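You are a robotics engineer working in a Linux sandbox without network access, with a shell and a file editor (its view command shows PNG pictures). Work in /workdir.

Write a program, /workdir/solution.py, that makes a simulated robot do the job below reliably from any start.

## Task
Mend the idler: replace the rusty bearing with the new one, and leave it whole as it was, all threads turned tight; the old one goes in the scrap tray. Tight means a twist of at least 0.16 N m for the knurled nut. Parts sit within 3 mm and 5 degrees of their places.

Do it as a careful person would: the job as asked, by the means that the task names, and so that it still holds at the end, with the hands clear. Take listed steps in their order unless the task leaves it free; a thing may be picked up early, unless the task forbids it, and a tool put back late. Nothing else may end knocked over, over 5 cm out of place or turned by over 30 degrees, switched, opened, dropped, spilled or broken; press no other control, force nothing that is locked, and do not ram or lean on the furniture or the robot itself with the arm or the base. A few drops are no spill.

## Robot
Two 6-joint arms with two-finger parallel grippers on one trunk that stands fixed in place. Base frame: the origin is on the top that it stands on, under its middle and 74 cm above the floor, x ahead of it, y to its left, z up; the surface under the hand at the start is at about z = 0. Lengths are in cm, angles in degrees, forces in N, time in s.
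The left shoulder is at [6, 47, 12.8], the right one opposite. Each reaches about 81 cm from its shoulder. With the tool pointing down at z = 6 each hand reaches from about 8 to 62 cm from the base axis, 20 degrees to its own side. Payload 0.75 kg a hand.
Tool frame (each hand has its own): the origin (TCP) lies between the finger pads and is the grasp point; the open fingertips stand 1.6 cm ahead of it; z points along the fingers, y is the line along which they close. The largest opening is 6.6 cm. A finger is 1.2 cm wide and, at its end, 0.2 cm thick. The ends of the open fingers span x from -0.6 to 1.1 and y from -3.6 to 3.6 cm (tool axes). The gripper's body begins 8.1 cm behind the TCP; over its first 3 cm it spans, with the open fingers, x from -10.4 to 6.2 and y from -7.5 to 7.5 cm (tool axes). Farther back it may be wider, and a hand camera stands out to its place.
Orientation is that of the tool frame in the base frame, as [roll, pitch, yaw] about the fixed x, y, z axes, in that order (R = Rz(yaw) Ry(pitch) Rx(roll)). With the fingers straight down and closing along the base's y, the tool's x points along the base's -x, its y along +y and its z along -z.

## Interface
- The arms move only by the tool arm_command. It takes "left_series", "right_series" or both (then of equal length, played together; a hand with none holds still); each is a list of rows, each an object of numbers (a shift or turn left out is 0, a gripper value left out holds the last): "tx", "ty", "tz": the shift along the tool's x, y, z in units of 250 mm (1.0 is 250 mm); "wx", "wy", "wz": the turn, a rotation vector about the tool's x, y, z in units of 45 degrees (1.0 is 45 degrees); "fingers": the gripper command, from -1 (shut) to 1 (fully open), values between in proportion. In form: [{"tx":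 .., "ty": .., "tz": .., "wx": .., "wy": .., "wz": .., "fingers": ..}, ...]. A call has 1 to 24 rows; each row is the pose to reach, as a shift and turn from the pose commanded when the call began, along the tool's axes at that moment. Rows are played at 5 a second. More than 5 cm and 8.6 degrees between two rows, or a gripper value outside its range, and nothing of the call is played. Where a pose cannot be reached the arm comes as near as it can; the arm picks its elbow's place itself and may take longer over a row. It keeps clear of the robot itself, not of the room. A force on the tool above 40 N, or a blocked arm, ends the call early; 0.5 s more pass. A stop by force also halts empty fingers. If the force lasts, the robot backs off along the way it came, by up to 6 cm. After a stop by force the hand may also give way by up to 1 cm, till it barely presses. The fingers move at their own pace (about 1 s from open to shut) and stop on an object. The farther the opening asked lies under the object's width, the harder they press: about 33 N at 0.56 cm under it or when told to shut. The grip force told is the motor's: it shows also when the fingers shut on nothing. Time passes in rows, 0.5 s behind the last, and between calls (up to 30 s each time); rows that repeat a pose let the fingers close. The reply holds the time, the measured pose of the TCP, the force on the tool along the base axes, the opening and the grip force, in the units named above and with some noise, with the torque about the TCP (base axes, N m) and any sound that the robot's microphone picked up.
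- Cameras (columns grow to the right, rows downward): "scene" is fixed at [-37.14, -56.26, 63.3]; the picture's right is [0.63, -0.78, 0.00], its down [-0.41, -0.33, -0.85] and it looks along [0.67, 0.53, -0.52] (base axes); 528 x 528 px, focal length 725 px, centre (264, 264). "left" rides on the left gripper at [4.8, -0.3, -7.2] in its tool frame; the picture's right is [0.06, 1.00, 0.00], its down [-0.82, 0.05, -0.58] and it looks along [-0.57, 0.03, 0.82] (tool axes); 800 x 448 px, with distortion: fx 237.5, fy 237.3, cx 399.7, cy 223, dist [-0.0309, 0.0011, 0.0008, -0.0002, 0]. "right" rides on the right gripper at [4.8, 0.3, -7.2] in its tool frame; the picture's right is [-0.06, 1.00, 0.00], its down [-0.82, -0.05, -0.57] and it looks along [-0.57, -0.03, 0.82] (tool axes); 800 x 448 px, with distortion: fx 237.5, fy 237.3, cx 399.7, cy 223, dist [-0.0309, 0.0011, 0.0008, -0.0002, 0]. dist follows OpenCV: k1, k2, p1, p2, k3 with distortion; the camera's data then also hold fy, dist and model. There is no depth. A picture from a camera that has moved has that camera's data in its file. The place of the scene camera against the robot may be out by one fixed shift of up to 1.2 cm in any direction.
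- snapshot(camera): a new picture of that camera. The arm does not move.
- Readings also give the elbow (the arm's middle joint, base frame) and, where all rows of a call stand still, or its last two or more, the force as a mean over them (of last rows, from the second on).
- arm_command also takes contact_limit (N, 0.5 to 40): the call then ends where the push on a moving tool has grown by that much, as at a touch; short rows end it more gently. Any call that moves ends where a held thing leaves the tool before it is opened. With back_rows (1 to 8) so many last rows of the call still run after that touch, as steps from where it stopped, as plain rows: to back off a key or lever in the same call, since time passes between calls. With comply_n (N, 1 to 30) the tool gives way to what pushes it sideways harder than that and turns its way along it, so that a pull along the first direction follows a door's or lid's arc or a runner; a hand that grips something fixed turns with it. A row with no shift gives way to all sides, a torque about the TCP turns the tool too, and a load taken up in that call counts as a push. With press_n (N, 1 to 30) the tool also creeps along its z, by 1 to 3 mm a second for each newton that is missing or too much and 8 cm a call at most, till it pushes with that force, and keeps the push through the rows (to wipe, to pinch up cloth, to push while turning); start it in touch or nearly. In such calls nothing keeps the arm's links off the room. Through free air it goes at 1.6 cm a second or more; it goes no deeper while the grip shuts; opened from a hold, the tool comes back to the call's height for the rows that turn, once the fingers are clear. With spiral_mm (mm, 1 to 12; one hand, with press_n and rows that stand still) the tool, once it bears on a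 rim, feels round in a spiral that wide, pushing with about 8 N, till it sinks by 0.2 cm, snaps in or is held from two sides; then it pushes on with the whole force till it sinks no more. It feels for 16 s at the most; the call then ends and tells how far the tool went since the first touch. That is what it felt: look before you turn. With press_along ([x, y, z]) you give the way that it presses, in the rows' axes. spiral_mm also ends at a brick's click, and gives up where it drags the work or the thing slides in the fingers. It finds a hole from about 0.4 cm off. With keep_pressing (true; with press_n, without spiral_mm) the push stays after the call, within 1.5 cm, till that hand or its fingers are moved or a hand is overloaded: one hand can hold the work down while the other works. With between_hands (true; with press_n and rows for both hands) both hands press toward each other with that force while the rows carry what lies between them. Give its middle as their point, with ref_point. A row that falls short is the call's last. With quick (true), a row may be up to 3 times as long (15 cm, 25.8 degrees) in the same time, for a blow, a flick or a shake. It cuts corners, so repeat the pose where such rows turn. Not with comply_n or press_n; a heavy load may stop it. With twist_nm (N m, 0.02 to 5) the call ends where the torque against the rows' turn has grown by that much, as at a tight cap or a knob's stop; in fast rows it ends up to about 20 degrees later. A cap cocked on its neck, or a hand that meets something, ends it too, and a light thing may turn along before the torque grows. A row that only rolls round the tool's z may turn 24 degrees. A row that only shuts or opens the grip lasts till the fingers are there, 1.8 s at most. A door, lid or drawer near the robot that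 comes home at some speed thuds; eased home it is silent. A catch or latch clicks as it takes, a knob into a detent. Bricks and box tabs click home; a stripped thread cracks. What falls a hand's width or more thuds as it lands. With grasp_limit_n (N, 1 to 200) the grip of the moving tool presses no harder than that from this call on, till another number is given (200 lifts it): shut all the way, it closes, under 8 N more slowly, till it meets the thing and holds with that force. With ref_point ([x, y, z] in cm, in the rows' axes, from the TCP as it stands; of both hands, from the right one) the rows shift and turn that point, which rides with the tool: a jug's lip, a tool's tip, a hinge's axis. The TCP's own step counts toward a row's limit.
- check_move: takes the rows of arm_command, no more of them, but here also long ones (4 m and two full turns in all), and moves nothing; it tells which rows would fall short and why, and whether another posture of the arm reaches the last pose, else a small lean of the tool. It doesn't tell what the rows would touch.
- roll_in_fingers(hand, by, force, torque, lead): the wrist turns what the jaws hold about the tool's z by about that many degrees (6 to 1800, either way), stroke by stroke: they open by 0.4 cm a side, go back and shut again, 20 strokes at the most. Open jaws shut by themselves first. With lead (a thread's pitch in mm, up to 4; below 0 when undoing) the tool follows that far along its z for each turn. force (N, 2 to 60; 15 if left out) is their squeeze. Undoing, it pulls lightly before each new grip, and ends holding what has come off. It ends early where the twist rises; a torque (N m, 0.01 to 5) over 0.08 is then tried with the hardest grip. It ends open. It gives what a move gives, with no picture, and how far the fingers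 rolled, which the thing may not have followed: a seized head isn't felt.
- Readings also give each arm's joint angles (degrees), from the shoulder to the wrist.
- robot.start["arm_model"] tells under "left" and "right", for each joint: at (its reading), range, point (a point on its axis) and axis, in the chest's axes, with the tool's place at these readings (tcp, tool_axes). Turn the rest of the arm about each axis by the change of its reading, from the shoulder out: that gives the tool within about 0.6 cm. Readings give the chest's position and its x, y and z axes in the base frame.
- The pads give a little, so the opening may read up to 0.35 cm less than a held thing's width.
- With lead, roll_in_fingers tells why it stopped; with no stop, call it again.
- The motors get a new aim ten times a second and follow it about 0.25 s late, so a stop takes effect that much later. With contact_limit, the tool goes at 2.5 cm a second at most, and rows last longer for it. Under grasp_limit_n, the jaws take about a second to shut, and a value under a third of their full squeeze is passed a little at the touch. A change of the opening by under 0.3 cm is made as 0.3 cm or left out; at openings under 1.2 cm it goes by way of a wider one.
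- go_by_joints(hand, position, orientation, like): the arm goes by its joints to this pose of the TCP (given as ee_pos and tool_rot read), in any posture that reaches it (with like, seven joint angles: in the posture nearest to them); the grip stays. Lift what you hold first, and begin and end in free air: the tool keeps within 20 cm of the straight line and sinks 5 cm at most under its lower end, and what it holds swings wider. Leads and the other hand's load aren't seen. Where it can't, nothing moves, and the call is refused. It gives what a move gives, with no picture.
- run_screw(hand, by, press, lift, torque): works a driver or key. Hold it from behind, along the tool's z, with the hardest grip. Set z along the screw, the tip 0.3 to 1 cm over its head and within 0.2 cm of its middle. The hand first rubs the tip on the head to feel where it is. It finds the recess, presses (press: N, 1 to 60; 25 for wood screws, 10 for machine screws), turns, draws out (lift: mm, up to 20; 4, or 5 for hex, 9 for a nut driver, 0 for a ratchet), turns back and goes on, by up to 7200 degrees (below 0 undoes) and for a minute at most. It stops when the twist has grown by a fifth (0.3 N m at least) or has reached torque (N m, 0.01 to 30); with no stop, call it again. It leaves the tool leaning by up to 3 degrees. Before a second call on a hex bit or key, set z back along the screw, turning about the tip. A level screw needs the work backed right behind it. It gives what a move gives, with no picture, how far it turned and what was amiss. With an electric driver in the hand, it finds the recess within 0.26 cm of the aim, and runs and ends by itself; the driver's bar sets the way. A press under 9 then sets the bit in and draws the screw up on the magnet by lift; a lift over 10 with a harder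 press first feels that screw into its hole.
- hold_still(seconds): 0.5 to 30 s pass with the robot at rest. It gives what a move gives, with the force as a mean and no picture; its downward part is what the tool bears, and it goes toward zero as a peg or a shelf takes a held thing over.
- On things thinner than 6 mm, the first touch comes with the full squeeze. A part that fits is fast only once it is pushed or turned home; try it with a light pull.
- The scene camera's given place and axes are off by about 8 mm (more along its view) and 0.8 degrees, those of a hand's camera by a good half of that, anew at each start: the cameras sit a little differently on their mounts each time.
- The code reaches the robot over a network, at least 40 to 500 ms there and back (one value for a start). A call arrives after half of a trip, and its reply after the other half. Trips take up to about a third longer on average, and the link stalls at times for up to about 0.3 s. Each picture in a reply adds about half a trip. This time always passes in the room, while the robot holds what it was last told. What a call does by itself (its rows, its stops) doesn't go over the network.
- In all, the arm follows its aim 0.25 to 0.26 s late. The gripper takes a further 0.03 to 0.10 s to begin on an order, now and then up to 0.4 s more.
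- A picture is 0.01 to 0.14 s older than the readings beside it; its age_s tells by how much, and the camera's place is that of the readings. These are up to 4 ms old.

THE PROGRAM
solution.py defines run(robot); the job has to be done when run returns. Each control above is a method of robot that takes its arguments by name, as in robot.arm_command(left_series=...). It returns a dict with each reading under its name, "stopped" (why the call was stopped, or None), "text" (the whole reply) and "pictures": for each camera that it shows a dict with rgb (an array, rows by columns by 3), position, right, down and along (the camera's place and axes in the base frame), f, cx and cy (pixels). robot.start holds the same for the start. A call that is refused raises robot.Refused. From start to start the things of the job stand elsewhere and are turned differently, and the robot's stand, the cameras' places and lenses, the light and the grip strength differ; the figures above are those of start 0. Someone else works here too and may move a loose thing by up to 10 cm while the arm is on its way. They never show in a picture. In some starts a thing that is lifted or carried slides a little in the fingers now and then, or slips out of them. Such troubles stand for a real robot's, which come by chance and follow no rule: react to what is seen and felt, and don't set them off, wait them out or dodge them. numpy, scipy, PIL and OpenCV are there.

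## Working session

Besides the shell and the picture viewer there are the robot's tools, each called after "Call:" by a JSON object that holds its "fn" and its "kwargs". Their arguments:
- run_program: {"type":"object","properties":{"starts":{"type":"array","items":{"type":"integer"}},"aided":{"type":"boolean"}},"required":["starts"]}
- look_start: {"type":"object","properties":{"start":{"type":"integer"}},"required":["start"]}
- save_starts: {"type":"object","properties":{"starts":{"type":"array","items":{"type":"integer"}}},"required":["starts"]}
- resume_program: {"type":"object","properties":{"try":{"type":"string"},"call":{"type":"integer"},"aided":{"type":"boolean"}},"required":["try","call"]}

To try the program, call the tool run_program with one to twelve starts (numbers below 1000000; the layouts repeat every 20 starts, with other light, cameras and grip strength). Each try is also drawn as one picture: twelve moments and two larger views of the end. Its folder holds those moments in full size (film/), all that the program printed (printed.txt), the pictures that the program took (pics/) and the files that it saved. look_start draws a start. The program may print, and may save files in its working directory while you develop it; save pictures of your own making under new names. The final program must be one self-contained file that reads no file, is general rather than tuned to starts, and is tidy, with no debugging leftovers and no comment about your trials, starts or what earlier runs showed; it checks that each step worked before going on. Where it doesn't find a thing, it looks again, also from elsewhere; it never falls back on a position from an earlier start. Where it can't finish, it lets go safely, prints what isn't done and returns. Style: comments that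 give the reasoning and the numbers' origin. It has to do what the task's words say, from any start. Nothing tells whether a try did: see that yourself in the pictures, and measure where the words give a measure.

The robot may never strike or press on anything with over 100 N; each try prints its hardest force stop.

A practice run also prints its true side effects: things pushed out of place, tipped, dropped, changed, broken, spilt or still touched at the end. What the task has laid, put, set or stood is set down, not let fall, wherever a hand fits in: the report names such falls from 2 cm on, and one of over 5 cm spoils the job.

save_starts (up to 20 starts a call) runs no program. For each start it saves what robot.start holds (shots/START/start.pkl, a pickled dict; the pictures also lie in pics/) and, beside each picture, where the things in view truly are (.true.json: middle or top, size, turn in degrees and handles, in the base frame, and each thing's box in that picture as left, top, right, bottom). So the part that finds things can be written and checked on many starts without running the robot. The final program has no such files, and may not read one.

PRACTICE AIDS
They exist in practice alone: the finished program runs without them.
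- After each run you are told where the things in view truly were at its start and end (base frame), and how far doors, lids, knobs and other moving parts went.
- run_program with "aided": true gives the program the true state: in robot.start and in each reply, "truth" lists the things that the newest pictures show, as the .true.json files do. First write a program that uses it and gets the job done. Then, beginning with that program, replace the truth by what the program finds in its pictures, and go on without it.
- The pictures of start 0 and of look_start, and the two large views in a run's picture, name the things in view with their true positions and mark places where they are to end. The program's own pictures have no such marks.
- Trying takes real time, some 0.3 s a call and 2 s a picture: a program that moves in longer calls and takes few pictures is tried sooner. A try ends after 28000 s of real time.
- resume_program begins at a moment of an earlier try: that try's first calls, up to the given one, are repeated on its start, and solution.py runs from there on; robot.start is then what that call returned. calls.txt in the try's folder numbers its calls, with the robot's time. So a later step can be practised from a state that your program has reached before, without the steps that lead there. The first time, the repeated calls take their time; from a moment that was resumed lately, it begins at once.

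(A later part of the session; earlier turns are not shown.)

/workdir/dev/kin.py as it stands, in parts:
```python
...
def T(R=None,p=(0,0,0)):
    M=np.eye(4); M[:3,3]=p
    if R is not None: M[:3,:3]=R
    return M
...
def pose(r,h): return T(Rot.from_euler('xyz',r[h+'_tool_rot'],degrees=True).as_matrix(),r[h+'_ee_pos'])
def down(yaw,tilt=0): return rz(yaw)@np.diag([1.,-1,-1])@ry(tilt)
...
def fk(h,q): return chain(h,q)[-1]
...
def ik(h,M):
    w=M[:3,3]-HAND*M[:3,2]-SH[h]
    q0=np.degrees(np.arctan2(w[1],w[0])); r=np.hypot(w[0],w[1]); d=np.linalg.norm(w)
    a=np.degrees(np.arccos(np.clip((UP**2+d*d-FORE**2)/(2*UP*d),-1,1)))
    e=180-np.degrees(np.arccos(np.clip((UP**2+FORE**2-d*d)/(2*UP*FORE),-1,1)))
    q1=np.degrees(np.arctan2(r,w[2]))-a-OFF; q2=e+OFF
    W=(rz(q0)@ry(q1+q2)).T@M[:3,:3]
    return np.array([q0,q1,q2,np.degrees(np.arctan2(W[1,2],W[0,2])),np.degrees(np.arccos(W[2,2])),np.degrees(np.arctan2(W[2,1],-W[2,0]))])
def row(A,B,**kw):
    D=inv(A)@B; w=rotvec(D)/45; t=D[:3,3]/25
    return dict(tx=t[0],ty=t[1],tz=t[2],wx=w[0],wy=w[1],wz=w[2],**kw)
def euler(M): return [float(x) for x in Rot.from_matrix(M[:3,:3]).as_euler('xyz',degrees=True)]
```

```bash
cd /workdir && ls -la . dev && cat dev/kin.py && cat dev/arm.py
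```

```text
.:
total 52
drwxr-xr-x  8 agent agent  4096 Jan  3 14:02 .
drwxr-xr-x 22 root  root   4096 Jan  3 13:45 ..
drwxr-xr-x  2 agent agent  4096 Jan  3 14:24 dev
drwxr-xr-x  2 agent agent  4096 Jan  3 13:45 pics
drwxr-xr-x 15 agent agent  4096 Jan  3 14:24 runs
drwxr-xr-x 22 agent agent  4096 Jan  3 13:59 shots
-rw-r--r--  1 agent agent 18070 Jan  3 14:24 solution.py
drwxr-xr-x  3 agent agent  4096 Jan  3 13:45 start0
drwxr-xr-x  2 agent agent  4096 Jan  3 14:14 tmp

dev:
total 76
drwxr-xr-x 2 agent agent 4096 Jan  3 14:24 .
drwxr-xr-x 8 agent agent 4096 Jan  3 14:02 ..
-rw-r--r-- 1 agent agent 6799 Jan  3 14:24 arm.py
-rw-r--r-- 1 agent agent 1256 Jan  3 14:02 exp1.py
-rw-r--r-- 1 agent agent 1804 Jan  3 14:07 exp2.py
-rw-r--r-- 1 agent agent 1112 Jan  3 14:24 exp3.py
-rw-r--r-- 1 agent agent 2217 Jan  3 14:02 kin.py
-rw-r--r-- 1 agent agent 1097 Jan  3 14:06 t1.py
-rw-r--r-- 1 agent agent  454 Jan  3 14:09 t2.py
-rw-r--r-- 1 agent agent 2750 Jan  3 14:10 t3.py
-rw-r--r-- 1 agent agent 1616 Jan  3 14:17 t4.py
-rw-r--r-- 1 agent agent 1519 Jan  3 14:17 t5.py
-rw-r--r-- 1 agent agent  843 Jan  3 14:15 t6.py
-rw-r--r-- 1 agent agent 1827 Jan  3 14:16 t7.py
-rw-r--r-- 1 agent agent 1951 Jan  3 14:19 t8.py
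-rw-r--r-- 1 agent agent 1312 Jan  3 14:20 t9.py
-rw-r--r-- 1 agent agent 7942 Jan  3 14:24 vis.py
import numpy as np, time, os, pickle, sys
from scipy.spatial.transform import Rotation as Rot
def rx(a): c,s=np.cos(np.radians(a)),np.sin(np.radians(a)); return np.array([[1,0,0],[0,c,-s],[0,s,c]])
def ry(a): c,s=np.cos(np.radians(a)),np.sin(np.radians(a)); return np.array([[c,0,s],[0,1,0],[-s,0,c]])
def rz(a): c,s=np.cos(np.radians(a)),np.sin(np.radians(a)); return np.array([[c,-s,0],[s,c,0],[0,0,1]])
def T(R=None,p=(0,0,0)):
    M=np.eye(4); M[:3,3]=p
    if R is not None: M[:3,:3]=R
    return M
inv=np.linalg.inv
def rotvec(R): return Rot.from_matrix(R[:3,:3]).as_rotvec(degrees=True)
def pose(r,h): return T(Rot.from_euler('xyz',r[h+'_tool_rot'],degrees=True).as_matrix(),r[h+'_ee_pos'])
def down(yaw,tilt=0): return rz(yaw)@np.diag([1.,-1,-1])@ry(tilt)
SH={'left':np.array([6,47,12.8]),'right':np.array([6,-47,12.8])}
UP,OFF,FORE,HAND=30.585,11.227,30.0,19.98
def joints(r,h):
    q=np.array(r[h+'_joint angles'])[[0,1,3,4,5,6]]
    return q*([-1,1,1,-1,1,-1] if h=='left' else 1)
def chain(h,q):
    F=[T(rz(q[0]),SH[h])]
    F.append(F[-1]@T(ry(q[1])))
    F.append(F[-1]@T(ry(q[2]),ry(OFF)@[0,0,UP]))
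    F.append(F[-1]@T(rz(q[3])))
    F.append(F[-1]@T(ry(q[4]),[0,0,FORE]))
    F.append(F[-1]@T(rz(q[5]),[0,0,HAND]))
    return F
def fk(h,q): return chain(h,q)[-1]
def jac(h,q):
    F=chain(h,q); p=F[-1][:3,3]; J=np.zeros((6,6))
    for i,k in enumerate((2,1,1,2,1,2)):
        a=F[i][:3,k]; J[:3,i]=np.cross(a,p-F[i][:3,3])*np.pi/180; J[3:,i]=a
    return J
def ik(h,M):
    w=M[:3,3]-HAND*M[:3,2]-SH[h]
    q0=np.degrees(np.arctan2(w[1],w[0])); r=np.hypot(w[0],w[1]); d=np.linalg.norm(w)
    a=np.degrees(np.arccos(np.clip((UP**2+d*d-FORE**2)/(2*UP*d),-1,1)))
    e=180-np.degrees(np.arccos(np.clip((UP**2+FORE**2-d*d)/(2*UP*FORE),-1,1)))
    q1=np.degrees(np.arctan2(r,w[2]))-a-OFF; q2=e+OFF
    W=(rz(q0)@ry(q1+q2)).T@M[:3,:3]
    return np.array([q0,q1,q2,np.degrees(np.arctan2(W[1,2],W[0,2])),np.degrees(np.arccos(W[2,2])),np.degrees(np.arctan2(W[2,1],-W[2,0]))])
def row(A,B,**kw):
    D=inv(A)@B; w=rotvec(D)/45; t=D[:3,3]/25
    return dict(tx=t[0],ty=t[1],tz=t[2],wx=w[0],wy=w[1],wz=w[2],**kw)
def euler(M): return [float(x) for x in Rot.from_matrix(M[:3,:3]).as_euler('xyz',degrees=True)]
TIPX,TIPZ=.38,1.5
def between(A,B,k):
    D=inv(A)@B; return A@twist(np.r_[D[:3,3],rotvec(D)]*k)
def shifted(M,d): return T(None,d)@M
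def gap(A,B): D=inv(A)@B; return np.r_[D[:3,3],rotvec(D)]
class Arm:
    def __init__(s,robot,side,start):
        s.robot,s.side=robot,side
        s.r=start; s.q=ik(side,pose(start,side))
        s.way=np.array([0,1,1,0,0,0.]); s.cmd=fk(side,s.q+s.lag(s.q,s.way)); s.bias=np.zeros(6)
        s.mount=inv(pose(start,side))@Picture(start['pictures'][side]).told
        s.x=np.zeros(19); s.x[9]=.15
        s.P=np.diag(np.r_[1,.5,.5,2.2,2.2,2.2,.35,.35,.1,.15,s.DEV,0,0,0]**2)
        s.B=None; s.seen_at=None; s.cyls=[(4.4,3.9,5.2),(3.6,5,6.5),(2.75,6,7.8),(1.65,7,11.6)]
    DEV=np.array([.1,.1,.1,.15,.15,.15])
    opening=property(lambda s:s.r[s.side+'_opening'])
    force=property(lambda s:np.array(s.r.get(s.side+'_mean force',s.r[s.side+'_force'])))
    @staticmethod
    def lag(q,way):
        up=np.array([-.16,-1.4-1.6*np.sin(np.radians(q[1]+OFF)),-.85,-.17,-.25,-.22]); dn=np.array([.16,-.12,.08,.17,.25,.22])
        return (up+dn)/2+way*(dn-up)/2
    def tool(s,q=None,x=None):
        q=s.q if q is None else q; x=s.x if x is None else x
        M=fk(s.side,q+x[:6])@T(None,[TIPX,0,TIPZ+x[9]])
        return T(twist(x[10:16])[:3,:3]@M[:3,:3],M[:3,3]+x[10:13])
    def lens(s,x=None):
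        x=s.x if x is None else x
        return twist(np.r_[0,0,0,x[6:9]])@T(None,[-TIPX,0,-TIPZ])@s.mount
    def cam(s,x=None): return s.tool(None,x)@s.lens(x)
    def bracket(s,x=None):
        x=s.x if x is None else x
        return s.B@T(rz(x[18]),[x[16],x[17],0])
    def joints_for(s,M):
        x=s.x; M=T(twist(x[10:16])[:3,:3].T@M[:3,:3],M[:3,3]-x[10:13])
        return ik(s.side,M@T(None,[-TIPX,0,-TIPZ-x[9]]))-x[:6]
    def take(s,r):
        s.r=r; s.q=ik(s.side,pose(r,s.side))
    def resync(s):
        s.cmd=fk(s.side,s.q+s.lag(s.q,s.way)+s.bias)
    def play(s,qs,fingers=None,hold=1,dead=.02,**kw):
        """qs: joint readings to pass through"""
        cmds=[]; last=s.q; way=s.way.copy(); qc=ik(s.side,s.cmd); moved=np.zeros(6)
        for q in qs:
            d=q-last; go=abs(d)>dead
            new=np.where(go,np.sign(d),way); moved=np.where(new==way,moved,0)+abs(d)*go; way=new
            qc=np.where(go,q+s.lag(q,way)+s.bias,qc); last=np.where(go,q,last)
            cmds.append(fk(s.side,qc))
        cmds+=[cmds[-1]]*hold
        f={} if fingers is None else dict(fingers=float(np.clip(fingers/3.3-1,-1,1)))
        while cmds:
            part,cmds=cmds[:24],cmds[24:]
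            s.take(s.robot.arm_command(**{s.side+'_series':[row(s.cmd,M,**f) for M in part]},**kw)); s.cmd=part[-1]
            if s.r['stopped']:
                s.way=way; s.resync(); return s.r['stopped']
        s.way=way
        if 'press_n' in kw or 'comply_n' in kw: s.resync()
        s.moved=moved; s.miss=qs[-1]-s.q
    def move(s,goal,step=2.,turn=6.,learn=True,**kw):
        A=s.tool(); g=gap(A,goal)
        n=int(max(1,np.ceil(np.linalg.norm(g[:3])/step),np.ceil(np.linalg.norm(g[3:])/turn)))
        ks=np.arange(1,n+1)/n
        if n>2: ks=np.r_[ks[:-1],1-.45/n,1-.15/n,1]
        stop=s.play([s.joints_for(between(A,goal,k)) for k in ks],**kw)
        if not stop and learn and 'press_n' not in kw: s.bias+=np.where(s.moved>.3,s.miss*np.where(abs(s.miss)>.5,.7,.25),0)
        return stop
    def settle(s,goal,tol=.06,ang=.5,tries=8,ztol=None):
        for i in range(tries):
            e=gap(s.tool(),goal)
            if np.hypot(*e[:2])<tol and abs(e[2])<(ztol or 2*tol) and np.linalg.norm(e[3:])<ang: break
            s.nudge(goal)
        s.tries=i
        return gap(s.tool(),goal)
    def nudge(s,goal,**kw):
        J=jac(s.side,s.q); W=np.array([1,1,.5,.1,.1,.05]); A=s.tool()
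        e=np.r_[goal[:3,3]-A[:3,3],rotvec(goal@inv(A))]*W; J=J*W[:,None]; best=None
        for m in range(1,64):
            k=np.array([m>>j&1 for j in range(6)],bool); d=np.zeros(6)
            d[k]=np.linalg.lstsq(J[:,k],e,rcond=None)[0]
            sd=np.where(np.sign(d)==s.way,1,1.5)*np.array([.07,.1,.1,.07,.12,.1])*k
            c=((J@d-e)**2).sum()+((J*sd)**2).sum()
            if best is None or c<best[0]: best=(c,d)
        d=best[1]; qc=ik(s.side,s.cmd); way=np.where(d!=0,np.sign(d),s.way)
        qc=qc+d+s.lag(s.q,way)-s.lag(s.q,s.way); s.way=way; M=fk(s.side,qc)
        s.take(s.robot.arm_command(**{s.side+'_series':[row(s.cmd,between(s.cmd,M,.6)),row(s.cmd,M),row(s.cmd,M)]},**kw)); s.cmd=M
    def jaws(s,width,rows=2,**kw):
        s.take(s.robot.arm_command(**{s.side+'_series':[dict(fingers=float(np.clip(width/3.3-1,-1,1)))]*rows},**kw))
    def snap(s):
        p=s.robot.snapshot(camera=s.side)['pictures'][s.side]; s.raw=p
        return Picture(p)
    def covered(s,pic):
        """mask test for the fingers"""
        mask=np.zeros(pic.rgb.shape[:2],np.uint8)
        for sg in (-1,1):
            V=np.vstack([[1.9,3.3,-4.3],FINGER,[-2.1,.5,-4.]]); V=(V+[0,s.opening/2,0])*[1,sg,1]
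            uv=pic.project(app(inv(s.mount),V)); x=400+sg*900
            cv2.fillPoly(mask,[np.int32(np.r_[uv,[[uv[-1,0],600],[x,600],[x,uv[0,1]]]])],1)
        mask=cv2.dilate(mask,np.ones((7,7),np.uint8))
        return lambda uv:mask[np.clip(uv[:,1].astype(int),0,mask.shape[0]-1),np.clip(uv[:,0].astype(int),0,mask.shape[1]-1)]>0
    def set_bracket(s,B):
        s.B=B; s.x[16:]=0; s.P[16:]=0; s.P[:,16:]=0; s.P[16:,16:]=np.diag([2,2,6.])**2
    def locate(s,pic=None,coarse=False,extra=()):
        pic=pic or s.snap()
        if s.seen_at is not None:
            g=gap(s.seen_at,s.tool()); k=np.exp(-.03-np.linalg.norm(g*[1,1,1,.2,.2,.2])/25)
            F=np.r_[np.ones(10),np.full(6,k),np.ones(3)]
            s.x*=F; s.P=s.P*np.outer(F,F); s.P[10:16,10:16]+=np.diag(s.DEV**2)*(1-k*k)
        s.seen_at=s.tool()
        f=lambda x:inv(s.cam(x))@s.bracket(x)
        M0=f(s.x); J=np.array([gap(M0,f(s.x+e*1e-3))/1e-3 for e in np.eye(19)]).T
        S=J@s.P@J.T; cov=s.covered(pic); start=None
        if coarse: start,_=coarse_plate(pic,M0,14)
        M,H,hit,share=fit_plate(pic,M0,inv(S),(10,6,3,2) if coarse else (6,3,2),list(s.cyls)+list(extra),cov,start)
        e=gap(M0,M); ok=hit>=25 and share>.6
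        if ok:
            K=s.P@J.T@inv(S); x=s.x+K@e
            for _ in range(2): x=x+K@gap(f(x),M)
            before=inv(s.bracket())@s.tool()
            s.x=x; s.P=s.P-K@(S-inv(inv(S)+H))@K.T
            s.shift=gap(before,inv(s.bracket())@s.tool())
        print('  locate',s.side,ok,hit,round(share,2),'shift',s.shift if ok else None,'tip',(inv(s.bracket())@s.tool())[:3,3])
        return pic if ok else None
    def calibrate_fingers(s,pic):
        m,share,_=fit_fingers(pic,s.mount,s.opening)
        if share>.72: s.mount=m
        print('  fingers',s.side,round(share,2),m[:3,3])
        return share>.72
```

```bash
cd /workdir && cat dev/vis.py && cat dev/exp3.py
```

```text
import cv2
from scipy.ndimage import map_coordinates, gaussian_filter1d
class Picture:
    def __init__(s,p):
        s.rgb=p['rgb']; s.img=p['rgb'].astype(np.float32)
        U,_,Vt=np.linalg.svd(np.array([p['right'],p['down'],p['along']],float).T)
        s.told=T(U@Vt,p['position'])
        s.f=np.array([p['f'],p.get('fy',p['f'])]); s.c=np.array([p['cx'],p['cy']])
        s.dist=np.array(p.get('dist',np.zeros(5)),float)
        a=s.img[::3,::3].reshape(-1,3)+1; L=np.log(a); rg,gb=L[:,0]-L[:,1],L[:,1]-L[:,2]
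        ok=(gb>.35)&(gb<1)&(rg>.05)&(rg<.45)&(a[:,0]>70)
        s.wood=np.median(a[ok],0) if ok.sum()>50 else np.array([150.,120,75])
    def tones(s,rgb):
        L=np.log((np.maximum(rgb,0)+3)/(s.wood+3)); rg,gb=L[...,0]-L[...,1],L[...,1]-L[...,2]
        return L[...,1],rg,gb
    def project(s,P):
        P=np.asarray(P,float)
        z=np.maximum(P[...,2],1e-3); x,y=P[...,0]/z,P[...,1]/z
        k1,k2,p1,p2,k3=s.dist; r2=np.minimum(x*x+y*y,6); g=1+r2*(k1+r2*(k2+r2*k3))
        return np.stack([x*g+2*p1*x*y+p2*(r2+2*x*x),y*g+p1*(r2+2*y*y)+2*p2*x*y],-1)*s.f+s.c
    def rays(s,uv):
        K=np.array([[s.f[0],0,s.c[0]],[0,s.f[1],s.c[1]],[0,0,1]])
        n=cv2.undistortPointsIter(np.asarray(uv,float).reshape(-1,1,2),K,s.dist,None,None,(3,30,1e-6))[:,0]
        return np.c_[n,np.ones(len(n))]
    def sample(s,uv):
        uv=uv.astype(np.float32)
        return cv2.remap(s.img,uv[...,0],uv[...,1],cv2.INTER_CUBIC,borderMode=cv2.BORDER_REPLICATE)
    def inside(s,uv,m=2):
        h,w=s.rgb.shape[:2]
        return (uv[...,0]>m)&(uv[...,0]<w-1-m)&(uv[...,1]>m)&(uv[...,1]<h-1-m)
def app(M,P): return np.asarray(P,float)@M[:3,:3].T+M[:3,3]
def twist(x): return T(Rot.from_rotvec(x[3:],degrees=True).as_matrix(),x[:3])
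def circle(r,z,n=48,c=(0,0)):
    a=np.arange(n)*2*np.pi/n
    return np.c_[c[0]+r*np.cos(a),c[1]+r*np.sin(a),np.full(n,z)],np.c_[-np.sin(a),np.cos(a),np.zeros(n)]
def hidden(P,C,cyls,grow=0.):
    d=C-P; out=np.zeros(len(P),bool)
    for r,z0,z1 in cyls:
        with np.errstate(all='ignore'):
            ta,tb=(z0+.01-P[:,2])/d[:,2],(z1-.01-P[:,2])/d[:,2]
        t0,t1=np.maximum(np.minimum(ta,tb),0),np.minimum(np.maximum(ta,tb),1)
        t=np.clip(-(P[:,:2]*d[:,:2]).sum(1)/np.maximum((d[:,:2]**2).sum(1),1e-9),t0,t1)
        out|=(t1>t0)&(np.linalg.norm(P[:,:2]+t[:,None]*d[:,:2],axis=1)<r+grow-.01)
    return out
def plate_edges(C,L=8,W=5.2,H=1.4,B=0.):
    P,Tn=[],[]
    for n,a,b in (((1,0),L,W),((0,1),W,L),((-1,0),L,W),((0,-1),W,L)):
        n=np.array(n,float); t=np.array([-n[1],n[0]]); s=np.arange(-b+.4,b-.39,.3)
        z=B if C[:2]@n>a else H
        P.append(np.c_[n*a+s[:,None]*t,np.full(len(s),z)]); Tn.append(np.tile([*t,0],(len(s),1)))
    return np.vstack(P),np.vstack(Tn)
def normals(pic,M,P,Tn):
    uv=pic.project(app(M,P)); t=pic.project(app(M,P+.01*Tn))-uv
    t/=np.linalg.norm(t,axis=1)[:,None]+1e-12
    return uv,np.c_[-t[:,1],t[:,0]],t
def profiles(pic,uv,n,t,w):
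    s=np.arange(-w-2,w+2.01,.5)
    pr=sum(pic.sample(uv[:,None]+s[None,:,None]*n[:,None]+k*t[:,None]) for k in (-1,0,1))/3
    return s,pr
def peak(s,g,w):
    g=g.copy(); sc=g*np.exp(-.5*(s/(1.2*w))**2); sc[:,abs(s)>w]=-1e9
    sc[:,1:-1][(g[:,1:-1]<g[:,:-2])|(g[:,1:-1]<g[:,2:])]=-1e9
    k=np.clip(sc.argmax(1),1,len(s)-2); i=np.arange(len(g))
    a,b,c=g[i,k-1],g[i,k],g[i,k+1]
    d=np.clip(.5*(a-c)/np.minimum(a-2*b+c,-1e-6),-.5,.5)
    return s[k]+.5*d,np.where(sc[i,k]>-1e8,b,0),k
def plate_search(pic,M,P,Tn,w):
    uv,n,t=normals(pic,M,P,Tn)
    s,pr=profiles(pic,uv,n,t,w+2)
    lum,rg,gb=pic.tones(gaussian_filter1d(pr,1.5,axis=1))
    g=gaussian_filter1d(pr[...,0],1.2,axis=1,order=1)*2
    ok=(np.roll(rg,6,1)<-.17)&(np.roll(rg,-5,1)>-.12)&(np.roll(gb,-5,1)>-.15)
    d,st,k=peak(s,np.where(ok,g,np.minimum(g,0)),w)
    good=(st>3)&pic.inside(uv+d[:,None]*n,4)
    return uv+d[:,None]*n,n,good
def solve(pic,M,P,q,n,wt,scale,M0,W0,it=4):
    for _ in range(it):
        f=lambda M:((pic.project(app(M,P))-q)*n).sum(1)
        r=f(M); J=np.array([(f(M@twist(e*1e-3))-r)/1e-3 for e in np.eye(6)]).T
        w=wt/(1+(r/scale)**2); D=inv(M0)@M
        H=J.T@(J*w[:,None]); g=J.T@(w*r)+W0@np.r_[D[:3,3],rotvec(D)]
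        M=M@twist(-np.linalg.solve(H+W0,g))
    return M,f(M),H
def plan_view(pic,M,z,half,cell):
    g=np.arange(-half,half+cell/2,cell); X,Y=np.meshgrid(g,g)
    Pc=app(M,np.stack([X,Y,X*0+z],-1)); uv=pic.project(Pc)
    return pic.sample(uv),pic.inside(uv,1)&(Pc[...,2]>.3*np.linalg.norm(Pc,axis=-1)),g
def coarse_plate(pic,M,half=20,yaws=range(-8,9,2),cell=.25):
    im,seen,g=plan_view(pic,M,1.4,half,cell)
    lum,rg,gb=pic.tones(cv2.GaussianBlur(im,(0,0),1))
    green=seen&(.5*gb-rg>.14)&(lum>-1.5); wood=seen&(rg>-.12)&(gb>-.15)&(lum>-.9)
    k=np.arange(-11,11.01,cell); X,Y=np.meshgrid(k,k); best=(-1e9,)
    for a in yaws:
        u,v=np.einsum('ij,ikl->jkl',rz(a)[:2,:2],[X,Y])
        inner=(abs(u)<8)&(abs(v)<5.2); rim=(abs(u)<9.2)&(abs(v)<6.4)&~inner
        f=lambda m,K:cv2.filter2D(m.astype(np.float32),-1,K.astype(np.float32),borderType=cv2.BORDER_CONSTANT)
        S=f(green*1.-wood,inner)+f(wood*1.-green,rim)*.5
        i,j=np.unravel_index(S.argmax(),S.shape)
        if S[i,j]>best[0]: best=(S[i,j],T(rz(a),[g[j],g[i],0]))
    return M@best[1],best[0]*cell**2
HOLES=[(a*6.2,b*3.4) for a in (-1,1) for b in (-1,1)]
def hole_search(pic,M,P,Tn,w):
    uv,n,t=normals(pic,M,P,Tn)
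    s,pr=profiles(pic,uv,n,t*.5,w)
    d,st,k=peak(s,gaussian_filter1d(pr[...,1],1.2,axis=1,order=1)*2,w)
    return uv+d[:,None]*n,n,(st>5)&pic.inside(uv,5)
def fit_plate(pic,M0,W0,ws,cyls,covered=lambda uv:np.zeros(len(uv),bool),start=None):
    M=M0 if start is None else start
    for w in ws:
        C=inv(M)[:3,3]
        P,Tn=plate_edges(C); v=~hidden(P,C,cyls,.25)&~covered(pic.project(app(M,P)))&pic.inside(pic.project(app(M,P)),4); P,Tn=P[v],Tn[v]
        if len(P)<15: return M,np.zeros((6,6)),0,0
        q,n,good=plate_search(pic,M,P,Tn,w); due=len(P); k=good.sum()
        P,q,n=P[good],q[good],n[good]; wt=np.ones(len(P))
        if w<=3:
            for c in HOLES:
                Ph,Th=circle(.44,1.4,12,c)
                if hidden(Ph,C,cyls,.15).any() or covered(pic.project(app(M,Ph))).any(): continue
                qh,nh,g=hole_search(pic,M,Ph,Th,1.5)
                if g.all(): P,q,n,wt=np.r_[P,Ph],np.r_[q,qh],np.r_[n,nh],np.r_[wt,np.full(12,.6)]
        M,r,H=solve(pic,M,P,q,n,wt/max(w/4,.6)**2,max(w/6,.3),M0,W0)
    pic.pts=q
    hit=(abs(r[:k])<.6).sum()
    return M,H,hit,hit/due
FINGER=np.array([[1.37,1.64,-1.44],[.89,.01,1.56],[-.11,-.01,1.40],[-1.21,.30,-1.48]])
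def finger_edges(opening):
    P,Tn=[],[]
    for sg in (-1,1):
        V=(FINGER+[0,opening/2,0])*[1,sg,1]
        for k,(a,b,n) in enumerate(((.35,.92,16),(.2,.8,8),(.08,.8,16))):
            d=V[k+1]-V[k]
            P.append(V[k]+np.linspace(a,b,n)[:,None]*d); Tn.append(np.tile(d/np.linalg.norm(d)*sg,(n,1)))
    return np.vstack(P),np.vstack(Tn)
def fit_fingers(pic,mount,opening):
    """mount: camera in tool. returns corrected mount"""
    P,Tn=finger_edges(opening); M=inv(mount)
    g=np.arange(-1.5,1.51,.15); best=None
    S=np.array(np.meshgrid(g,g,g[::2])).reshape(3,-1).T
    uv,n,t=normals(pic,M,P,Tn)
    U=pic.project(app(M,P)[None]+S[:,None])
    a,b=pic.sample(U+3*n)[...,0],pic.sample(U-3*n)[...,0]
    sc=np.clip((a-b)/(a+b+20),-.25,.25).mean(1)
    M=T(None,S[sc.argmax()])@M
    for w in (5,3,2):
        uv,n,t=normals(pic,M,P,Tn); s,pr=profiles(pic,uv,n,t,w+1)
        d,st,k=peak(s,gaussian_filter1d(pr[...,0],1.2,axis=1,order=1)*2,w); ok=st>4
        q=uv+d[:,None]*n
        for _ in range(3):
            f=lambda M:((pic.project(app(M,P))-q)*n).sum(1)[ok]
            r=f(M); J=np.array([(f(M@T(None,e*1e-3))-r)/1e-3 for e in np.eye(3)]).T
            wt=1/(1+(r/max(w/6,.4))**2)
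            M=M@T(None,-np.linalg.solve(J.T@(J*wt[:,None])+1e-3*np.eye(3),J.T@(wt*r)))
    return inv(M),(abs(f(M))<.7).sum()/len(P),np.median(abs(f(M)))
def run(robot):
    np.set_printoptions(precision=2,suppress=True,linewidth=200)
    TR={t['name']:t for t in robot.start['truth']}; b=TR['idler bracket']; c=np.array([*b['centre'][:2],0])
    arms={h:Arm(robot,h,robot.start) for h in SH}
    h=min(SH,key=lambda h:np.linalg.norm(c-SH[h])); a=arms[h]; o=arms['left' if h=='right' else 'right']
    for m in (o,a): m.move(T(down(180),[30,SH[m.side][1],28]),3)
    az=np.degrees(np.arctan2(*(c-SH[h])[1::-1]))+180
    a.set_bracket(T(rz(b['yaw']),c))
    for i,(d,dy,tl) in enumerate((((5,0,26),0,0),((3,4,19),25,0),((3,-4,19),-25,0),((8,0,18),0,-10),((1,0,16),0,0))):
        c=a.bracket()[:3,3]
        a.move(T(down(az+dy,tl),c+rz(az)@d),3); pic=a.snap()
        if i<2: a.calibrate_fingers(pic)
        a.locate(pic,coarse=i<1)
    print(a.x)
    rng=np.random.default_rng(0)
    for i in range(12):
        c=a.bracket()[:3,3]
        G=T(down(az),c+[rng.normal()*.3,rng.normal()*.3,13+rng.random()*3])
        a.move(G,1.); e0=gap(a.tool(),G); e=a.settle(G,.04); print('first',e0,'settled',e,a.tries,'bias',a.bias)
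        a.locate()
    print(a.x,a.r['t'])
```

View /workdir/start0/pics/000_scene.png

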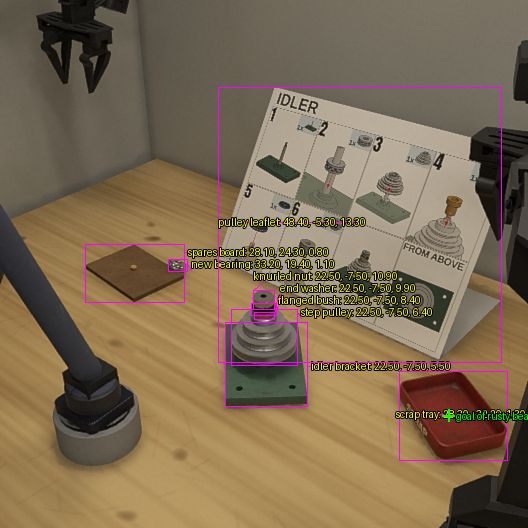

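```bash
cd /workdir && ls runs runs/005_start0 runs/005_start0/pics && cat runs/005_start5/printed.txt | cut -c1-220 && tail -20 runs/005_start5/calls.txt | cut -c1-250; cat start0/pics/000_scene.json; cat shots/0/pics/000_scene.true.json
```

```text
runs:
002_start0
003_start0
003_start8
004_start1
004_start10
004_start11
004_start12
004_start15
004_start18
004_start3
004_start6
005_start0
005_start5

runs/005_start0:
calls.txt
film
film.png
pics
printed.txt
solution.py

runs/005_start0/pics:
000_left.json
000_left.png
000_right.json
000_right.png
000_scene.json
000_scene.png
005_right.json
005_right.png
007_right.json
007_right.png
010_right.json
010_right.png
012_right.json
012_right.png
015_right.json
015_right.png
027_right.json
027_right.png
040_right.json
040_right.png
052_right.json
052_right.png
057_right.json
057_right.png
069_right.json
069_right.png
081_right.json
081_right.png
084_right.json
084_right.png
096_right.json
096_right.png
108_right.json
108_right.png
110_right.json
110_right.png
117_right.json
117_right.png
129_right.json
129_right.png
  fingers left 0.96 [ 4.63 -0.02 -6.98]
  locate left True 152 0.98 shift [-0.61 -0.52 -0.15  1.21 -4.47  3.13] tip [-4.61 -2.14 26.3 ]
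  fingers left 0.99 [ 4.63 -0.02 -6.98]
  locate left True 136 0.99 shift [-0.16 -0.18 -0.09 -0.31  0.53 -0.09] tip [-1.17 -4.72 19.25]
  locate left True 123 0.88 shift [ 0.29 -0.5   0.14  0.05  0.47 -0.08] tip [-3.62  3.3  19.69]
  locate left True 128 0.99 shift [ 0.17 -0.06 -0.08  0.3  -0.22 -0.3 ] tip [-8.06 -1.1  17.59]
  locate left True 124 0.99 shift [-0.35  0.24 -0.1   0.1  -0.2   0.1 ] tip [-0.38 -0.16 15.92]
[-0.14 -0.52  1.02 -1.43 -4.32  3.39 -0.3  -0.47  0.01  0.    0.08 -0.09  0.06 -0.08 -0.07 -0.02  0.64  0.15 -1.19]
first [-0.16 -0.16  0.12  0.1   0.33  0.04] settled [-0.02  0.16 -0.16 -0.23 -0.44 -0.3 ] 7 bias [-0.15 -0.17  2.11  0.04 -0.68 -0.02]
  locate left True 98 1.0 shift [ 0.23 -0.12  0.06 -0.    0.09 -0.03] tip [-0.17 -0.3  12.89]
first [-0.81 -0.07  0.29 -0.03  0.33  0.13] settled [-0.71  0.22  1.69 -0.52  2.07 -0.23] 7 bias [-0.15  2.02 -1.47  0.04  0.94 -0.02]
  locate left True 121 1.0 shift [-0.16 -0.05 -0.08  0.03 -0.15 -0.03] tip [-0.42 -0.37 17.48]
first [ 0.12  0.17 -0.77 -0.18 -0.2  -0.2 ] settled [-0.26 -0.   -0.02 -0.21 -0.21  0.3 ] 7 bias [-0.12  3.89 -6.3   0.09  0.94 -0.03]
  locate left True 116 1.0 shift [-0.01  0.17  0.01 -0.05  0.01  0.09] tip [-0.33  0.63 14.59]
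first [ 0.92 -0.23  0.19  1.04  2.49 -0.42] settled [-0.04 -0.04  0.03  0.37  0.31 -0.01] 7 bias [-0.08  3.84 -5.72  0.09  2.24 -0.14]
  locate left True 63 0.68 shift [ 0.12 -0.35  0.06  0.15 -0.   -0.09] tip [-0.16 -0.75 12.96]
first [ 0.06 -0.26 -0.37  0.82  0.59 -0.13] settled [-0.08 -0.02 -0.06 -0.1   0.24 -0.1 ] 7 bias [ -0.08   6.41 -11.29   0.09   5.65  -0.22]
  locate left True 120 0.99 shift [-0.07  0.26 -0.08 -0.13 -0.07  0.04] tip [-0.36 -0.33 15.2 ]
first [-0.45 -0.3  -1.65  0.63 -1.22  0.01] settled [-0.19  0.01  0.67 -0.22  0.93 -0.1 ] 7 bias [ -0.08  11.06 -22.73   0.09  11.58  -0.22]
  locate left True 114 1.0 shift [ 0.01  0.04  0.   -0.01 -0.    0.03] tip [-0.2  -0.27 15.29]
first [ 0.3  -0.45  3.08  1.04  2.97  0.12] settled [-0.18 -0.01 -0.27 -0.5  -0.24 -0.2 ] 7 bias [ -0.08  11.69 -19.66   0.09   9.96  -0.22]
  locate left True 98 1.0 shift [ 0.23 -0.29  0.07  0.13  0.12 -0.08] tip [-0.57 -0.06 12.74]
first [-2.06 -0.39 -1.44  0.86 -0.8   0.45] settled [-1.56 -0.14 -2.2   0.42 -1.66  0.13] 7 bias [ -0.08  19.95 -37.18  -0.52  18.66  -0.17]
  locate left True 112 0.99 shift [ 0.03 -0.03  0.03  0.06  0.03 -0.06] tip [-1.27  0.13 12.76]
first [-4.5  -0.28 -1.97  0.12  0.21  0.73] settled [-1.41  0.26  1.12 -0.87  1.31 -0.52] 7 bias [ -0.08  34.55 -66.68  -0.55  33.71  -0.17]
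  locate left True 134 0.99 shift [-0.14  0.17 -0.04 -0.09 -0.13  0.04] tip [-1.14  0.03 17.12]
Traceback (most recent call last):
  File "solution.py", line 342, in run
    a.move(G,1.); e0=gap(a.tool(),G); e=a.settle(G,.04); print('first',e0,'settled',e,a.tries,'bias',a.bias)
    ~~~~~~^^^^^^
  File "solution.py", line 260, in move
    stop=s.play([s.joints_for(between(A,goal,k)) for k in ks],**kw)
  File "solution.py", line 249, in play
    s.take(s.robot.arm_command(**{s.side+'_series':[row(s.cmd,M,**f) for M in part]},**kw)); s.cmd=part[-1]
           ~~~~~~~~~~~~~~~~~~~^^^^^^^^^^^^^^^^^^^^^^^^^^^^^^^^^^^^^^^^^^^^^^^^^^^^^^^^^^^^
Refused: row 1 steps farther than a row can; nothing moved
83 100.5 s arm_command
84 101.6 s arm_command
85 102.8 s arm_command
86 104.0 s arm_command
87 105.1 s arm_command
88 106.4 s arm_command
89 107.6 s arm_command
90 108.7 s arm_command
91 109.9 s arm_command
92 110.0 s snapshot
93 112.0 s arm_command
94 113.2 s arm_command
95 114.4 s arm_command
96 115.6 s arm_command
97 116.8 s arm_command
98 117.9 s arm_command
99 119.1 s arm_command
100 120.2 s arm_command
101 121.4 s arm_command
102 121.5 s snapshot
{"position": [-37.14, -56.26, 63.3], "right": [0.6258, -0.78, 0.0], "down": [-0.4062, -0.3259, -0.8537], "along": [0.6658, 0.5343, -0.5208], "f": 725.3, "cx": 264.0, "cy": 264.0, "age_s": 0.089}{"time_s": 0.0, "things": [{"name": "idler bracket", "centre": [22.5, -7.5, 5.5], "size": [16.0, 10.4, 10.9], "yaw": -139.0, "tilt": 0, "foot_top_z": [0.0, 10.9], "box": [225, 322, 307, 406]}, {"name": "new bearing", "centre": [33.2, 19.4, 1.1], "size": [3.0, 2.9, 1.1], "yaw": -25.0, "tilt": 28, "foot_top_z": [-0.2, 2.5], "box": [168, 259, 187, 271]}, {"name": "step pulley", "centre": [22.5, -7.5, 6.4], "size": [8.8, 8.4, 5.0], "yaw": -139.0, "tilt":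 0, "foot_top_z": [3.9, 8.9], "box": [231, 309, 297, 365]}, {"name": "flanged bush", "centre": [22.5, -7.5, 8.4], "size": [2.6, 2.5, 2.6], "yaw": -139.0, "tilt": 0, "foot_top_z": [7.1, 9.7], "box": [254, 312, 274, 319]}, {"name": "end washer", "centre": [22.5, -7.5, 9.9], "size": [3.2, 3.0, 0.3], "yaw": -139.0, "tilt": 0, "foot_top_z": [9.8, 10.1], "box": [251, 303, 276, 315]}, {"name": "knurled nut", "centre": [22.5, -7.5, 10.9], "size": [2.7, 2.6, 1.5], "yaw": -139.0, "tilt": 0, "foot_top_z": [10.1, 11.6], "box": [253, 290, 274, 309]}, {"name": "scrap", "top": [28.3, -32.2, 0.4], "size": [11.4, 8.4], "yaw": -126.0}, {"name": "scrap tray", "centre": [28.3, -32.2, 1.3], "size": [12.0, 9.0, 2.6], "yaw": -126.0, "tilt": 0, "foot_top_z": [0.0, 2.6], "box": [399, 371, 507, 460]}, {"name": "spares board", "centre": [28.1, 24.3, 0.8], "size": [14.0, 10.0, 1.5], "yaw": -98.0, "tilt": 0, "foot_top_z": [0.0, 1.5], "box": [85, 244, 184, 302]}, {"name": "pulley leaflet", "centre": [48.4, -5.3, 13.3], "size": [42.0, 19.3, 26.5], "yaw": -92.0, "tilt": 0, "foot_top_z": [0.0, 26.5], "box": [218, 87, 501, 362]}]}
```

```bash
cd /workdir && cat > dev/exp4.py <<'EOF'
def run(robot):
    np.set_printoptions(precision=2,suppress=True,linewidth=200)
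    h='right'; log=[]
    G=T(down(200),[30,-15,20])
    r=robot.go_by_joints(hand=h,position=list(G[:3,3]),orientation=euler(G))
    cmd=G; qc=ik(h,cmd)
    def go(qs,tag):
        nonlocal cmd,qc
        Ms=[fk(h,q) for q in qs]
        r=robot.arm_command(right_series=[row(cmd,M) for M in Ms]); cmd=Ms[-1]; qc=qs[-1]
        log.append((tag,qc,ik(h,pose(r,h)),r['t'],r['right_force']))
    for sg,st,n in ((1,.15,20),(-1,.15,30),(1,.15,25),(-1,.4,12),(1,.4,12)):
        for i in range(n): go([qc+sg*st],'step')
    r=robot.hold_still(seconds=3); log.append(('hold',qc,ik(h,pose(r,h)),r['t'],r['right_force']))
    q0=qc.copy(); rng=np.random.default_rng(0)
    for i in range(10):
        g=q0+rng.normal(size=6)*.5
        A=np.array([.5,1.6,.9,.5,.6,.6])
        go([g+A*(1-k/11)*(1 if k%2 else -1) for k in range(12) for _ in range(2)],'dither')
    for i in range(10):
        g=q0+rng.normal(size=6)*.5
        go([g-3.]*2+[g-3*(1-k/20)**2 for k in range(21)],'slow+')
    for i in range(10):
        g=q0+rng.normal(size=6)*.5
        go([g+3.]*2+[g+3*(1-k/20)**2 for k in range(21)],'slow-')
    pickle.dump(log,open('log.pkl','wb'))
    print(robot.check_move(right_series=[row(cmd,T(down(200),[6+d*.8,-47+d*.6,15])) for d in (50,52,54,55,56,57,58,59,60)])['text'])
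EOF
cat dev/kin.py dev/exp4.py > solution.py
```

```text
(no output)
```

Call:
{"fn": "run_program", "kwargs": {"starts": [0], "aided": true}}

```text
start 0: the program crashed; ended at 161 s after 112 calls; force stops 0; side effects: none; picture: runs/006_start0/film.png
truly, at the start (base frame, cm): idler bracket middle [22.5, -7.5, 5.5], turned -139.0 degrees; new bearing middle [33.2, 19.4, 1.1], turned -25.0 degrees; step pulley middle [22.5, -7.5, 6.4], turned -139.0 degrees; flanged bush middle [22.5, -7.5, 8.4], turned -139.0 degrees; end washer middle [22.5, -7.5, 9.9], turned -139.0 degrees; knurled nut middle [22.5, -7.5, 10.9], turned -139.0 degrees; scrap top [28.3, -32.2, 0.4], turned -126.0 degrees; scrap tray middle [28.3, -32.2, 1.3], turned -126.0 degrees; spares board middle [28.1, 24.3, 0.8], turned -98.0 degrees; pulley leaflet middle [48.4, -5.3, 13.3], turned -92.0 degrees
truly, at the end (base frame, cm): idler bracket middle [22.5, -7.5, 5.5], turned -139.0 degrees; new bearing middle [33.2, 19.4, 1.1], turned -25.0 degrees; step pulley middle [22.5, -7.5, 6.4], turned -139.0 degrees; flanged bush middle [22.5, -7.5, 8.4], turned -139.0 degrees; end washer middle [22.5, -7.5, 9.9], turned -139.0 degrees; knurled nut middle [22.5, -7.5, 10.9], turned -139.0 degrees; scrap top [28.3, -32.2, 0.4], turned -126.0 degrees; pulley leaflet middle [48.4, -5.3, 13.3], turned -92.0 degrees; scrap tray middle [28.3, -32.2, 1.3], turned -126.0 degrees; spares board middle [28.1, 24.3, 0.8], turned -98.0 degrees
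Traceback (most recent call last):
  File "solution.py", line 66, in run
    go([g-3.]*2+[g-3*(1-k/20)**2 for k in range(21)],'slow+')
    ~~^^^^^^^^^^^^^^^^^^^^^^^^^^^^^^^^^^^^^^^^^^^^^^^^^^^^^^^
  File "solution.py", line 54, in go
    r=robot.arm_command(right_series=[row(cmd,M) for M in Ms]); cmd=Ms[-1]; qc=qs[-1]
Refused: row 1 steps farther than a row can; nothing moved
```

```bash
cd /workdir && sed -i 's/g-3\.\]\*2+\[g-3\*/g-2.]*2+[g-2*/; s/g+3\.\]\*2+\[g+3\*/g+2.]*2+[g+2*/' dev/exp4.py && grep -n "slow" dev/exp4.py && cat dev/kin.py dev/exp4.py > solution.py
```

```text
22:        go([g-2.]*2+[g-2*(1-k/20)**2 for k in range(21)],'slow+')
25:        go([g+2.]*2+[g+2*(1-k/20)**2 for k in range(21)],'slow-')
```

Call:
{"fn": "run_program", "kwargs": {"starts": [0], "aided": true}}

```text
start 0: the program ran to its end; ended at 269 s after 132 calls; force stops 0; side effects: none; picture: runs/007_start0/film.png
truly, at the start (base frame, cm): idler bracket middle [22.5, -7.5, 5.5], turned -139.0 degrees; new bearing middle [33.2, 19.4, 1.1], turned -25.0 degrees; step pulley middle [22.5, -7.5, 6.4], turned -139.0 degrees; flanged bush middle [22.5, -7.5, 8.4], turned -139.0 degrees; end washer middle [22.5, -7.5, 9.9], turned -139.0 degrees; knurled nut middle [22.5, -7.5, 10.9], turned -139.0 degrees; scrap top [28.3, -32.2, 0.4], turned -126.0 degrees; scrap tray middle [28.3, -32.2, 1.3], turned -126.0 degrees; spares board middle [28.1, 24.3, 0.8], turned -98.0 degrees; pulley leaflet middle [48.4, -5.3, 13.3], turned -92.0 degrees
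truly, at the end (base frame, cm): idler bracket middle [22.5, -7.5, 5.5], turned -139.0 degrees; new bearing middle [33.2, 19.4, 1.1], turned -25.0 degrees; step pulley middle [22.5, -7.5, 6.4], turned -139.0 degrees; flanged bush middle [22.5, -7.5, 8.4], turned -139.0 degrees; end washer middle [22.5, -7.5, 9.9], turned -139.0 degrees; knurled nut middle [22.5, -7.5, 10.9], turned -139.0 degrees; scrap top [28.3, -32.2, 0.4], turned -126.0 degrees; pulley leaflet middle [48.4, -5.3, 13.3], turned -92.0 degrees; scrap tray middle [28.3, -32.2, 1.3], turned -126.0 degrees; spares board middle [28.1, 24.3, 0.8], turned -98.0 degrees
right hand would fall short: row 6, 7, 8, 9 (row 6: the arm is stretched; short by 0.6 cm and 0.0 degrees; no clear posture reaches the last pose from here; it does with the tool turned by [27.0, -13.0, 0.0] degrees about the base axes)
```

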